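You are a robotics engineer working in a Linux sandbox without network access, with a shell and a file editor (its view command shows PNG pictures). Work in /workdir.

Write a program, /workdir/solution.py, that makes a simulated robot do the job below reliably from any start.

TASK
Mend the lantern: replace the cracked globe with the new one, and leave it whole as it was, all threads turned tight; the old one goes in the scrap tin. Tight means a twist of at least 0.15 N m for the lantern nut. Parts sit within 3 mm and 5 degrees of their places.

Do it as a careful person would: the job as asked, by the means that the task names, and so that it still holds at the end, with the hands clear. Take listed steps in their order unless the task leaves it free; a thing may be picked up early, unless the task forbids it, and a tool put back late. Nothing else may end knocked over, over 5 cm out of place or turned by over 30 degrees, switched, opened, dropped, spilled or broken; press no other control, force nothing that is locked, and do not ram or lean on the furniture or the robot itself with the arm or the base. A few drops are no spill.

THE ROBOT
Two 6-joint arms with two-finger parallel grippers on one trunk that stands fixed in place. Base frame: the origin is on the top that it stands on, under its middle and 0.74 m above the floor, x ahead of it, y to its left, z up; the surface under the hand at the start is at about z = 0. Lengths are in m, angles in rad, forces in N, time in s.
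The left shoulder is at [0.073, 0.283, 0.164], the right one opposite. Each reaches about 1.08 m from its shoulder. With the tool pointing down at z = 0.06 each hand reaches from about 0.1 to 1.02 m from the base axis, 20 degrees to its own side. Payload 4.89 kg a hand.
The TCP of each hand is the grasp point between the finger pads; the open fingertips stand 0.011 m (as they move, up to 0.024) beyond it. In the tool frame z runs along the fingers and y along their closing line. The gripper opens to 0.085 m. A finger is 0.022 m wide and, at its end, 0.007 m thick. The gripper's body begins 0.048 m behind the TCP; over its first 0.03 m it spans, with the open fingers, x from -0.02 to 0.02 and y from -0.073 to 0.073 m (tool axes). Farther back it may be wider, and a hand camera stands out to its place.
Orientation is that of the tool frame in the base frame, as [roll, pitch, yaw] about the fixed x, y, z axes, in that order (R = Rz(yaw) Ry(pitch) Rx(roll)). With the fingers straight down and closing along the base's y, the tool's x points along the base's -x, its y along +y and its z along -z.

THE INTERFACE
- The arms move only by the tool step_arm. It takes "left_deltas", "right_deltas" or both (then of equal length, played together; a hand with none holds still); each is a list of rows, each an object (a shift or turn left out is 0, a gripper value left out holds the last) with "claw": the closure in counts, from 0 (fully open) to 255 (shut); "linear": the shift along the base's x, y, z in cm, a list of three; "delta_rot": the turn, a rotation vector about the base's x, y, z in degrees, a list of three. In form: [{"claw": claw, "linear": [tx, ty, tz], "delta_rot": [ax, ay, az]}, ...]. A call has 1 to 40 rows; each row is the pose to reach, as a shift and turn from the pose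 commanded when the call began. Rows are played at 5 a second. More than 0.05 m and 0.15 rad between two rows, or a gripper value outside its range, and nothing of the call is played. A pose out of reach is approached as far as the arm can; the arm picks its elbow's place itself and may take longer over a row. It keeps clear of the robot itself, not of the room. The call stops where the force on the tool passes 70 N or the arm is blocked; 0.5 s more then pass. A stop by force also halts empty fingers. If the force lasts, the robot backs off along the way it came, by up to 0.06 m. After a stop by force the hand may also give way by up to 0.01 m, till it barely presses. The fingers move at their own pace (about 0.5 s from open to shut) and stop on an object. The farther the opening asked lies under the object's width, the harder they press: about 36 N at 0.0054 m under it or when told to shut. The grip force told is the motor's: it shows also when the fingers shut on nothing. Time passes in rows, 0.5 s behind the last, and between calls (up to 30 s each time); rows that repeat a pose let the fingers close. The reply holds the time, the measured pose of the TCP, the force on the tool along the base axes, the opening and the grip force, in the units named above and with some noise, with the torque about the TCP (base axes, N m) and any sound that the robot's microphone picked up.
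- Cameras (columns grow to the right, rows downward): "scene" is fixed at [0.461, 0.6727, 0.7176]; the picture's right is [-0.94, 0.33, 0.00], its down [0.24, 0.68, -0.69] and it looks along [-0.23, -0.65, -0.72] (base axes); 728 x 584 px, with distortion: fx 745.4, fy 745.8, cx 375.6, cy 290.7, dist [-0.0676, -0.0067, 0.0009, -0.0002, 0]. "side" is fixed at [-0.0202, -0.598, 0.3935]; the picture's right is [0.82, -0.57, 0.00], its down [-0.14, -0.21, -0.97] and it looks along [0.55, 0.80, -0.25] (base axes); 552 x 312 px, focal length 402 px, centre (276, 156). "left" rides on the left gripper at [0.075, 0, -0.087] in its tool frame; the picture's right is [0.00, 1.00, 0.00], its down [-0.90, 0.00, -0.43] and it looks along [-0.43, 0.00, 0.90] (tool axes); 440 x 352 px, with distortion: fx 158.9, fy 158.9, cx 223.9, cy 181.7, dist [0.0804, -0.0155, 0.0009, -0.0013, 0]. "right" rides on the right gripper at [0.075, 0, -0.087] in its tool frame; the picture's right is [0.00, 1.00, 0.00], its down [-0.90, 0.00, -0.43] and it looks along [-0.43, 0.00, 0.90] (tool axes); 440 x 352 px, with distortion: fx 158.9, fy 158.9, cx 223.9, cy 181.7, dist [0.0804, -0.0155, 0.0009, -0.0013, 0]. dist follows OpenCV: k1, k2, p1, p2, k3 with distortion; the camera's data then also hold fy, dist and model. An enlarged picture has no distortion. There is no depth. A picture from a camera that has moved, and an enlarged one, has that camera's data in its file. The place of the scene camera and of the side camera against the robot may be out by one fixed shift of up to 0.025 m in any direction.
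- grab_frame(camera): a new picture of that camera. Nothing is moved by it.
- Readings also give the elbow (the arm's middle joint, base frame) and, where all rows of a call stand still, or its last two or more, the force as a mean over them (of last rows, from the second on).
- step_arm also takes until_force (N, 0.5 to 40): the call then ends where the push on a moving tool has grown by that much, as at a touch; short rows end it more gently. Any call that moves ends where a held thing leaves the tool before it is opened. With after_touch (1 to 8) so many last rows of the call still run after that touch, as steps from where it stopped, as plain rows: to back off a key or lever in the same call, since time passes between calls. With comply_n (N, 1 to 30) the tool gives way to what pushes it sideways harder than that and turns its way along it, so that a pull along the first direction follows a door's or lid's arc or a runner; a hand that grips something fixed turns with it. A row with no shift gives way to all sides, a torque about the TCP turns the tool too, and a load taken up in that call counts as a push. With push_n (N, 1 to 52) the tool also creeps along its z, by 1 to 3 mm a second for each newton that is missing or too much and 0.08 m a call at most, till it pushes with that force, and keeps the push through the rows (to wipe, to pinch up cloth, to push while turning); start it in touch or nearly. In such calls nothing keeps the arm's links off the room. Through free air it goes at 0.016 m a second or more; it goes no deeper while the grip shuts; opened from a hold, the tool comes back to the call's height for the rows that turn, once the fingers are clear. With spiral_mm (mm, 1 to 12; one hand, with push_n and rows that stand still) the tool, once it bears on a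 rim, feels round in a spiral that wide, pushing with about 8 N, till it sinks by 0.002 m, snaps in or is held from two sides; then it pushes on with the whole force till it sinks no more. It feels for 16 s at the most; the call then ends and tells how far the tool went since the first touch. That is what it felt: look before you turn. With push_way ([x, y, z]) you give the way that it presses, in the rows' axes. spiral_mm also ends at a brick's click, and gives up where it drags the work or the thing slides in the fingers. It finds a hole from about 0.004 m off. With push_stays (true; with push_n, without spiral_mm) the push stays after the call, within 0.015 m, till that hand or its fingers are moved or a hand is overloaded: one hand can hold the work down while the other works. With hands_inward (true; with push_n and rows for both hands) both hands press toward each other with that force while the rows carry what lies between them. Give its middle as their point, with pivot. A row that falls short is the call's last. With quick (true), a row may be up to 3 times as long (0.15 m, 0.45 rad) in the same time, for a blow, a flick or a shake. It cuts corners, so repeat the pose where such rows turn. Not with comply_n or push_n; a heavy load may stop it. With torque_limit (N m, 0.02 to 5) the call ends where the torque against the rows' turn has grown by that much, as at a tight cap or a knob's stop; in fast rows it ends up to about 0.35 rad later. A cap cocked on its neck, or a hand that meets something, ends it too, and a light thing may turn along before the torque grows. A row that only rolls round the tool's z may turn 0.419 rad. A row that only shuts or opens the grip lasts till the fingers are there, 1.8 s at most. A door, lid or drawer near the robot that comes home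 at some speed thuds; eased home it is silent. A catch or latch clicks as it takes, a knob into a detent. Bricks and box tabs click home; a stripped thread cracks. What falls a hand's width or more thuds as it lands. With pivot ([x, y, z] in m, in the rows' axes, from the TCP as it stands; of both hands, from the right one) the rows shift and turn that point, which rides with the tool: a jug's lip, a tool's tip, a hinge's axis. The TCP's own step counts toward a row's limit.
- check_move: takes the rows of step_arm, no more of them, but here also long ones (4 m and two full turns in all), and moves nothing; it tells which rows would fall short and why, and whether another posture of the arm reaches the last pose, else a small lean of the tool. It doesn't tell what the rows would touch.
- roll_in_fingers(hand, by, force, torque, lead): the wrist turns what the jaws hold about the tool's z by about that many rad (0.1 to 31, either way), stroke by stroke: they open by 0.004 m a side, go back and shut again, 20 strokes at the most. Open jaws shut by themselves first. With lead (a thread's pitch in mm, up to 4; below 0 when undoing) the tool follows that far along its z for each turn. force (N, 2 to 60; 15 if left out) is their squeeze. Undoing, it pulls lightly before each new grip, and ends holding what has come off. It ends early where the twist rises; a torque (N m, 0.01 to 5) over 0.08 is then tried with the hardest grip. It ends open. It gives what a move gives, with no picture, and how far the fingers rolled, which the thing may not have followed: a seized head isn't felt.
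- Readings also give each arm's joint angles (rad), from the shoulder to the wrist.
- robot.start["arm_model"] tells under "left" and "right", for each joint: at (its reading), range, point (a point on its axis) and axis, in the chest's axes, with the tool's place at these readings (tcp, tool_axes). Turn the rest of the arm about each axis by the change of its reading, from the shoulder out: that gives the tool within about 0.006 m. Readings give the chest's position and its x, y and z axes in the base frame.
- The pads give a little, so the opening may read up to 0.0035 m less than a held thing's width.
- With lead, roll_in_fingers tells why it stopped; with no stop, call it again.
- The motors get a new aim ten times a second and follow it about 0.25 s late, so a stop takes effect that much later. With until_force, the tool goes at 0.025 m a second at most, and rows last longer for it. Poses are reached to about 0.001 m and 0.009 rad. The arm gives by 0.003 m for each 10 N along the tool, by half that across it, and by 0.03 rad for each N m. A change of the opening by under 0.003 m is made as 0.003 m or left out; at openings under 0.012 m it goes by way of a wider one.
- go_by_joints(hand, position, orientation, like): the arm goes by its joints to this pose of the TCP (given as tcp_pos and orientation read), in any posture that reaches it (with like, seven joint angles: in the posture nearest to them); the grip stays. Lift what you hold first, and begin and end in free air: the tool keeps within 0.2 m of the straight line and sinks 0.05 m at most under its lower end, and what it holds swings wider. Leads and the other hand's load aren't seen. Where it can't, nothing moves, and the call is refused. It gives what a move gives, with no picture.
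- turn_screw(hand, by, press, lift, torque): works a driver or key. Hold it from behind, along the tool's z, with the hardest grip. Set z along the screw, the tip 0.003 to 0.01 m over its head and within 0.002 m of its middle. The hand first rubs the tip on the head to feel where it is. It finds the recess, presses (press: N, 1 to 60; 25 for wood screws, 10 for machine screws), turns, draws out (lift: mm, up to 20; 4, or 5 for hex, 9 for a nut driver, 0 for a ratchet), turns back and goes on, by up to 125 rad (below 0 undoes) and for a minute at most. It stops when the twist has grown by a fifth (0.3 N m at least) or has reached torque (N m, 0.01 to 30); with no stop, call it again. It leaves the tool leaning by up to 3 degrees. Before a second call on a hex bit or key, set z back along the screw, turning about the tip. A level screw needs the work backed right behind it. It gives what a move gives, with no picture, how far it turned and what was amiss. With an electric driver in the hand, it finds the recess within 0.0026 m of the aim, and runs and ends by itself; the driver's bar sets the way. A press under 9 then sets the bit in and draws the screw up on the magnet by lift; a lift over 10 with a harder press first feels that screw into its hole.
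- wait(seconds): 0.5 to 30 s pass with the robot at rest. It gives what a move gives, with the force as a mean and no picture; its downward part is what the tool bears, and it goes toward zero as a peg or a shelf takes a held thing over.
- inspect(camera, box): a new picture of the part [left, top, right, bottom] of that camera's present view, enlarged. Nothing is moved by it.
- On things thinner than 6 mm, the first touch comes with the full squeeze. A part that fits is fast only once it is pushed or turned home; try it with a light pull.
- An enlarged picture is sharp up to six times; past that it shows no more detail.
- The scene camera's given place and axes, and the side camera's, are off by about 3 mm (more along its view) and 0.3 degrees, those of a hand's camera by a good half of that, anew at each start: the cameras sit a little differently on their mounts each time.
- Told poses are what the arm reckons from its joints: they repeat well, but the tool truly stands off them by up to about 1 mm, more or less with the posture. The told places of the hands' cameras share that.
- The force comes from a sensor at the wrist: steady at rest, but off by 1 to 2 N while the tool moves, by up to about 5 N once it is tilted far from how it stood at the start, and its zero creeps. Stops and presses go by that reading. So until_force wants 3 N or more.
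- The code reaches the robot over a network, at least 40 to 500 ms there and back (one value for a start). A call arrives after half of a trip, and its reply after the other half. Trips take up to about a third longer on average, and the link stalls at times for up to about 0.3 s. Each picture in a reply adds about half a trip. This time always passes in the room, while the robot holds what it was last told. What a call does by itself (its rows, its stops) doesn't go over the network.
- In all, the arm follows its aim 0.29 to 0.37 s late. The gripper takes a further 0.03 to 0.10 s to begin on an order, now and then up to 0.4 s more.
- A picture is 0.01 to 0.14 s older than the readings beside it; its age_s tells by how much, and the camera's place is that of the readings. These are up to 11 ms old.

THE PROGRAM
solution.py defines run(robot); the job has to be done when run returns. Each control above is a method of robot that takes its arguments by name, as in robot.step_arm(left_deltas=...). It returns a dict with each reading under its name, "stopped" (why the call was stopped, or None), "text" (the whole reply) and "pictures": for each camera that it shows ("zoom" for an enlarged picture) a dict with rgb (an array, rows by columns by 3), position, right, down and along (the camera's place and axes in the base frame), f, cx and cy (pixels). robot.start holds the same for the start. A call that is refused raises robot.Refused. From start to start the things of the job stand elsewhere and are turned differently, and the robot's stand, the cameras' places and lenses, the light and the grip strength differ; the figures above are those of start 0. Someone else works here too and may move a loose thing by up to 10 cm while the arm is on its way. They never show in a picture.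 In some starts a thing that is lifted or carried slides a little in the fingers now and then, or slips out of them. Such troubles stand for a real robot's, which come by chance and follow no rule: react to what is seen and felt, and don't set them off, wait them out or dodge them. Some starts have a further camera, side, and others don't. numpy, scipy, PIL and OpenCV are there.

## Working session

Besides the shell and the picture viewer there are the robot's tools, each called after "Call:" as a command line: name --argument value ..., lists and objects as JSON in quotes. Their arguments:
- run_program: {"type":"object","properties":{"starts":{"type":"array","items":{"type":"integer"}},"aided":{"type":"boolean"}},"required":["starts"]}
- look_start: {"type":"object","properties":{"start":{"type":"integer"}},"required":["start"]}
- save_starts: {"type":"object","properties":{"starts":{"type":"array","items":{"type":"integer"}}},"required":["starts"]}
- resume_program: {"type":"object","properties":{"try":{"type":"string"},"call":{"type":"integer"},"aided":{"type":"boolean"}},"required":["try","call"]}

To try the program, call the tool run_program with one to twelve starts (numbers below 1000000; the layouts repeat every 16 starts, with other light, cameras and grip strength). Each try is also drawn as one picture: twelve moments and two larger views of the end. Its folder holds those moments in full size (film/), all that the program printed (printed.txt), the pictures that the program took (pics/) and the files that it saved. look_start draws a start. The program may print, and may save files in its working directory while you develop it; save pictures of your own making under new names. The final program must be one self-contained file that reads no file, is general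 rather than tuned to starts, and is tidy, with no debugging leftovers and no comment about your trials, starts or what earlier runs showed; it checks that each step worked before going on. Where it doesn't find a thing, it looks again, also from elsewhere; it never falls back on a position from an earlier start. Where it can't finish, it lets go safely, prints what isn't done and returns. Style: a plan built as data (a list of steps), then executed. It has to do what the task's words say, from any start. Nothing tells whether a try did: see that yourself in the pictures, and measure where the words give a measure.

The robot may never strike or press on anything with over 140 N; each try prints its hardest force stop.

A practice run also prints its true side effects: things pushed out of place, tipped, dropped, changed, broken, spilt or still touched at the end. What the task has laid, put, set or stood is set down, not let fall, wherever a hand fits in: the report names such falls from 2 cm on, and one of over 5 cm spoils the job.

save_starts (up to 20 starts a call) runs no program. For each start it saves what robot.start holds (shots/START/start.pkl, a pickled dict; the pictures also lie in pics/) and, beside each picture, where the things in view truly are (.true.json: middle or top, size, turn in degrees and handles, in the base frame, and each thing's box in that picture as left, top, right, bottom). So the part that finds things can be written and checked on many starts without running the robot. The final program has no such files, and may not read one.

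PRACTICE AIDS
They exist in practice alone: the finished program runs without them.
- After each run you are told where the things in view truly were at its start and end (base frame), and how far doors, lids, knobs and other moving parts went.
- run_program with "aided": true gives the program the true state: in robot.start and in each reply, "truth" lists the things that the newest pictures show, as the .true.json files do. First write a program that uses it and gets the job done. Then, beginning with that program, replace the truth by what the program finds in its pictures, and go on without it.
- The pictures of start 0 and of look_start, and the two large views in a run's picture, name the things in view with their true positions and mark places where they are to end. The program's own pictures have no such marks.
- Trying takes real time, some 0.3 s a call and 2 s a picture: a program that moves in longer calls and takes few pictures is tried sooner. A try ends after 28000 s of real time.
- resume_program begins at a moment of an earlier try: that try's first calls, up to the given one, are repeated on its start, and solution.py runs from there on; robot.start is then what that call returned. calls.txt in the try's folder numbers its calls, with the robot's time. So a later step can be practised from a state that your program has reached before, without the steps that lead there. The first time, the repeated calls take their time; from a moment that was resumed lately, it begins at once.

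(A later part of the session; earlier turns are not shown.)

View /workdir/runs/032_start90011/film.png

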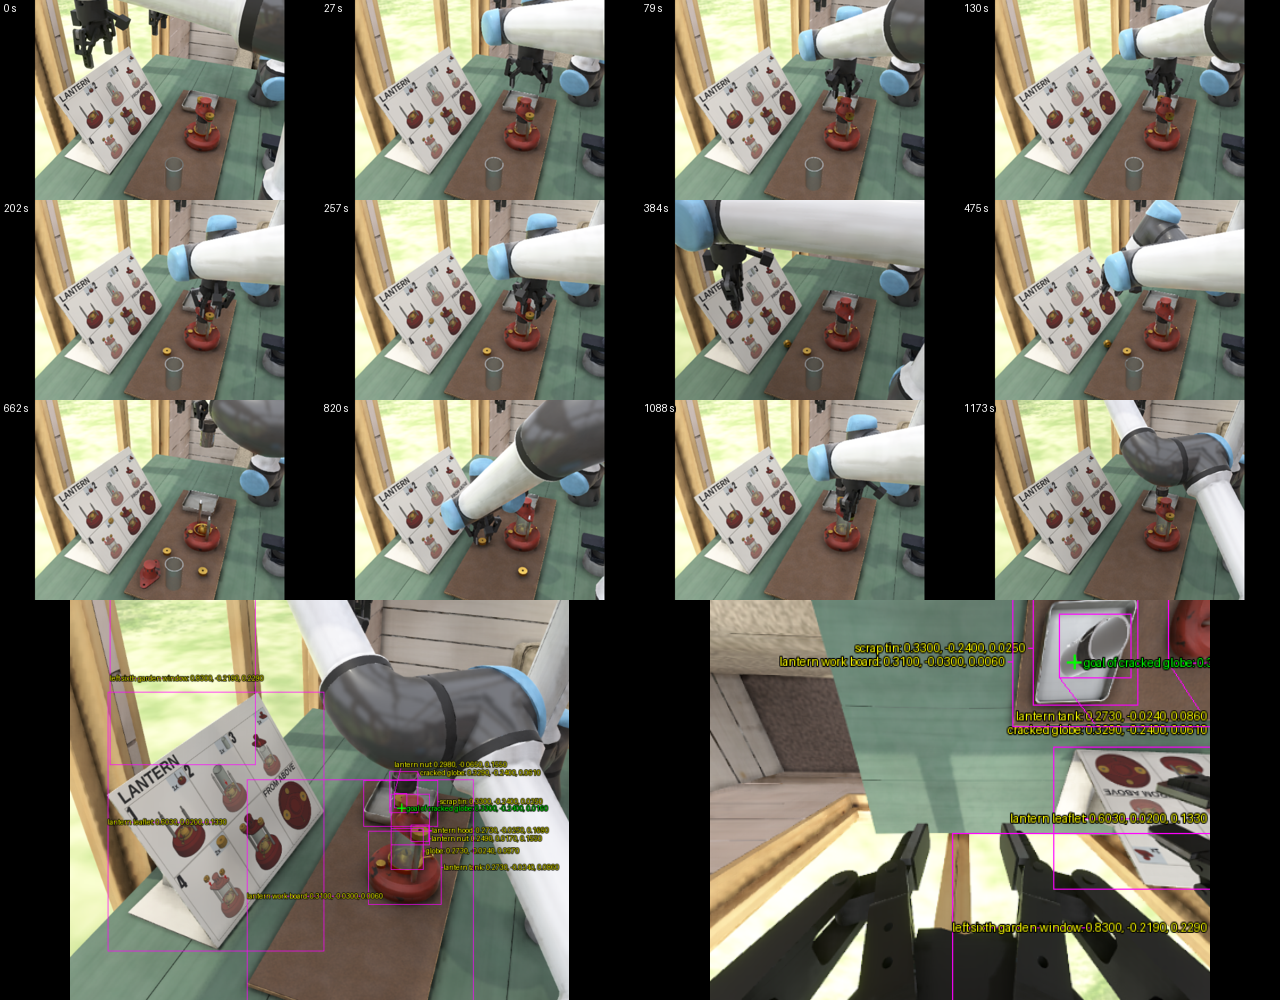

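View /workdir/runs/032_start77721/film.png

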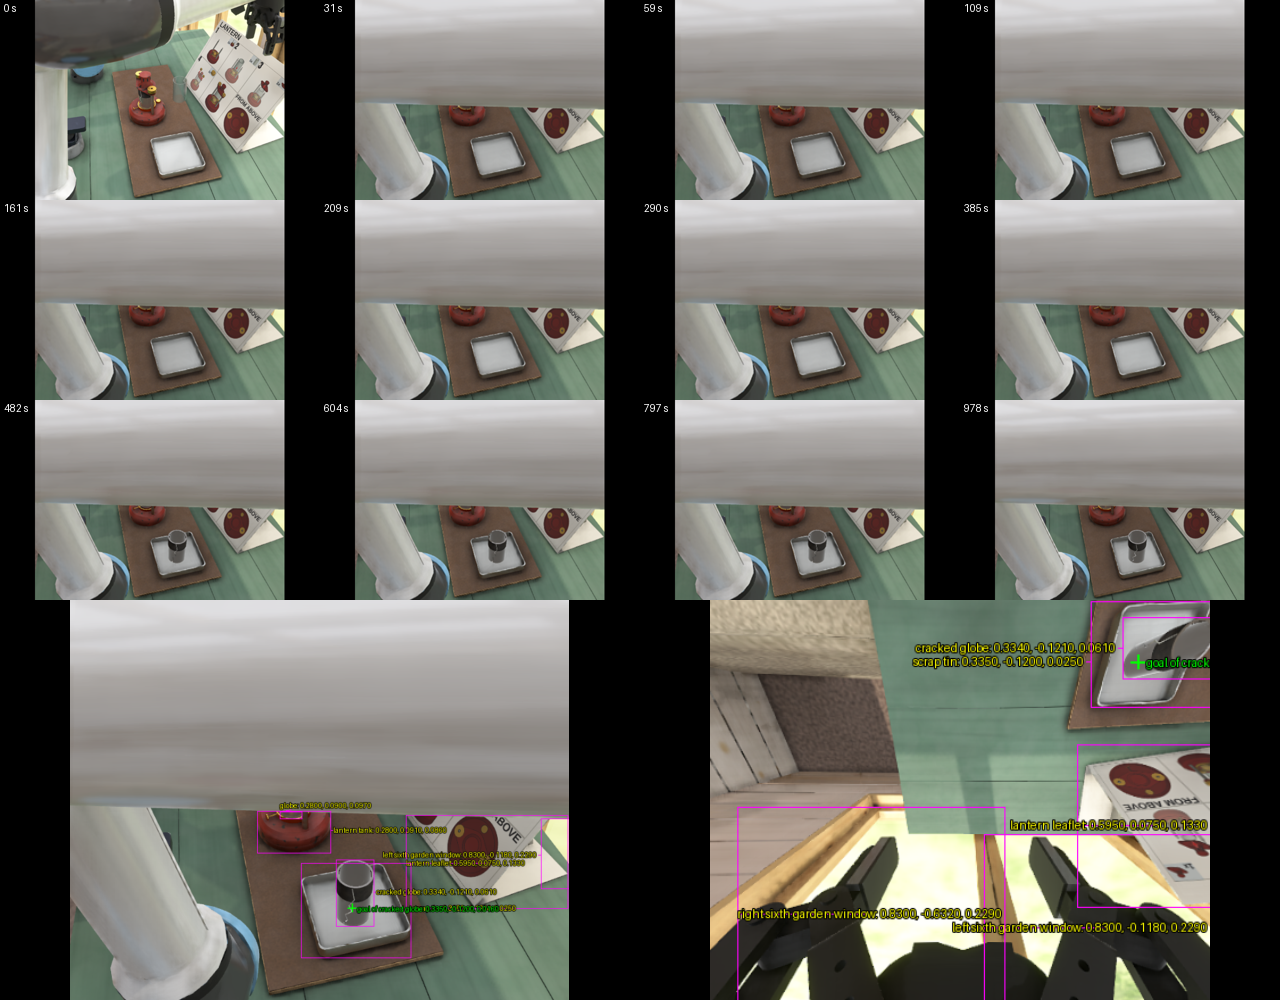

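```bash
cd /workdir && for d in runs/031_* runs/032_*; do cmp solution.py $d/solution.py || echo DIFF $d; done; grep -c "left the tool" runs/03[12]_*/printed.txt; grep -h twist runs/03[12]_*/printed.txt | awk '{print $(NF-2)}' | sort -n | sed -n '1p;$p'; python3 - <<'EOF'
from PIL import Image
import glob
m=Image.new('RGB',(1600,1000))
for k,d in enumerate(sorted(glob.glob('runs/03[12]_*'))):
    im=Image.open(sorted(glob.glob(d+'/film/*.png'))[-1]).convert('RGB').crop((80,0,560,400)).resize((400,333))
    m.paste(im,(k%4*400,k//4*333))
m.save('pics/ends.png')
EOF
grep -n "^#\|  # " solution.py | grep -v "\-\-\-\-" | cut -c1-140; grep -n "import" solution.py
```

```text
runs/031_start211/printed.txt:0
runs/031_start212/printed.txt:0
runs/031_start213/printed.txt:2
runs/031_start214/printed.txt:0
runs/031_start215/printed.txt:0
runs/031_start223/printed.txt:0
runs/032_start31340/printed.txt:0
runs/032_start4312/printed.txt:0
runs/032_start5002/printed.txt:0
runs/032_start600013/printed.txt:0
runs/032_start77721/printed.txt:1
runs/032_start90011/printed.txt:2
0.22
0.38
18:ROD_SPAN = 0.048        # from the lantern's axis to each rod
20:NUT_TIGHT = 0.163       # height of a nut's top when it is screwed home ...
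21:NUT_LOOSE = 0.1695      # ... and when it rests on the start of the thread
23:HOOD_SEAT = 0.1476      # height of the top of the hood's plate
24:GLOBE_SEAT = 0.142      # height of the globe's upper rim
25:TIGHT = 0.15            # the twist that counts as tight
26:LAST_TWISTS = (0.22, 0.2, 0.18)     # to end on; the lower ones are for fingers that slip
27:TWIST_SURPLUS = 0.2     # readings under load scatter, so their excess over TIGHT has to add up to this
28:CARRY_HEIGHT = 0.255    # with the hand here, all that it carries clears the lantern
32:MEETING = np.array([0.4, 0.0, 0.42])    # where one hand gives a part to the other
35:FAINT_EDGE = 3.0        # in grey levels for each pixel
37:TRIES = 12              # for each step ...
38:SEARCHES = 2            # ... and how many of them may be vain searches of the whole table
394:    edges: Callable      # its edges as seen from a point
395:    patch: np.ndarray    # points on it ...
396:    tint: Callable       # ... and the test for their colour
397:    period: float        # the turn after which it looks the same, 0 if it is round
398:    size: float          # half its width
399:    grain: float         # the pixel size that is enough to find it
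400:    likeness: float      # the least share of its edges that has to fit
401:    depth: float = 0.0   # from its origin down to its foot
402:    bulk: tuple = ()     # upright cylinders that enclose it: x, y, radius, top
408:    middle: float = 0.0  # where that is on the axis of the part's own frame
409:    lies: tuple = ()     # for each way in which it may come to rest, the rotations that are worth trying
559:EASY_YAW = -45.0        # the middle of the left wrist's range; the right one mirrors it
756:GOES_HARD = 0.12        # a twist that a running nut doesn't take
760:# Where a part may fall (the table, the tank, the lantern's top), as height, least and most distance from the lantern.
767:    rise: float      # of the hand over the part's origin
768:    turn: float      # of the hand against the rods' line
771:    squeeze: float   # the opening that is asked for to hold it
772:    entry: float     # how far it sinks into its seat after the first possible touch
773:    over: float      # of the hand over the middle of the part when that has toppled
774:    passing: float   # its least tilt in the fingers at which the other hand has room to take it
775:    fallen: tuple    # its shapes from any side, the first for when it has toppled
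792:    seat: Pose = None   # in the lantern's frame
7:from dataclasses import dataclass, replace
8:from itertools import product
9:from typing import Callable
11:import cv2
12:import numpy as np
13:from scipy.optimize import least_squares
14:from scipy.spatial.transform import Rotationgrep: warning: stray \ before -
grep: warning: stray \ before -
grep: warning: stray \ before -
```

View /workdir/pics/ends.png

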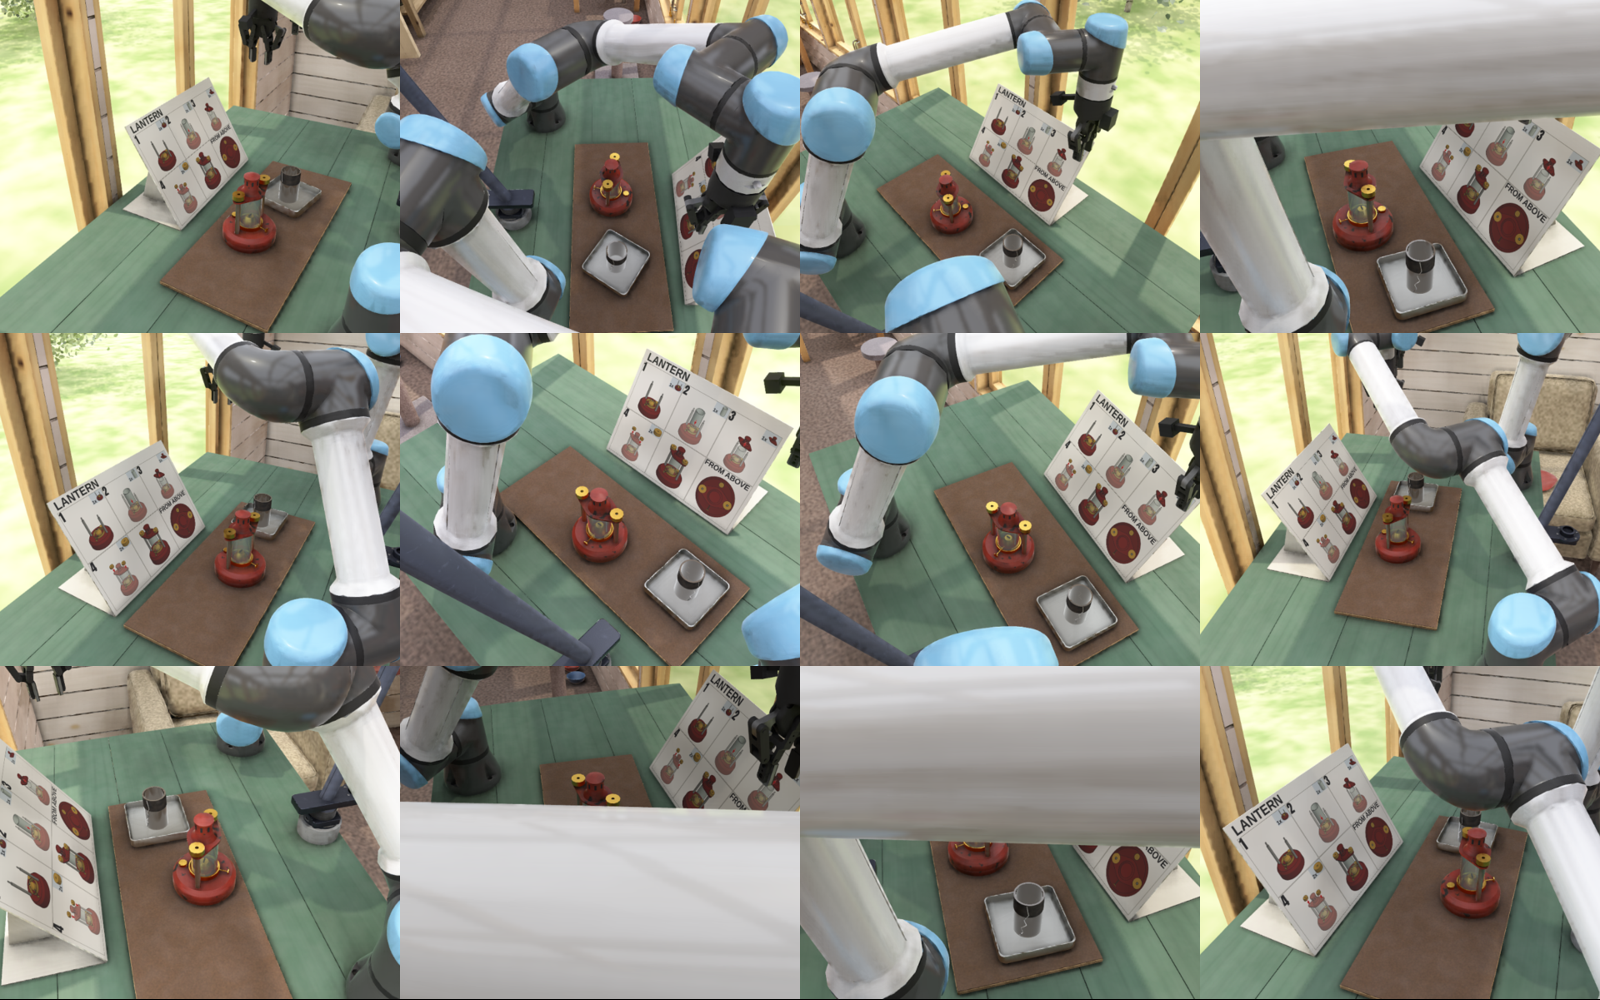

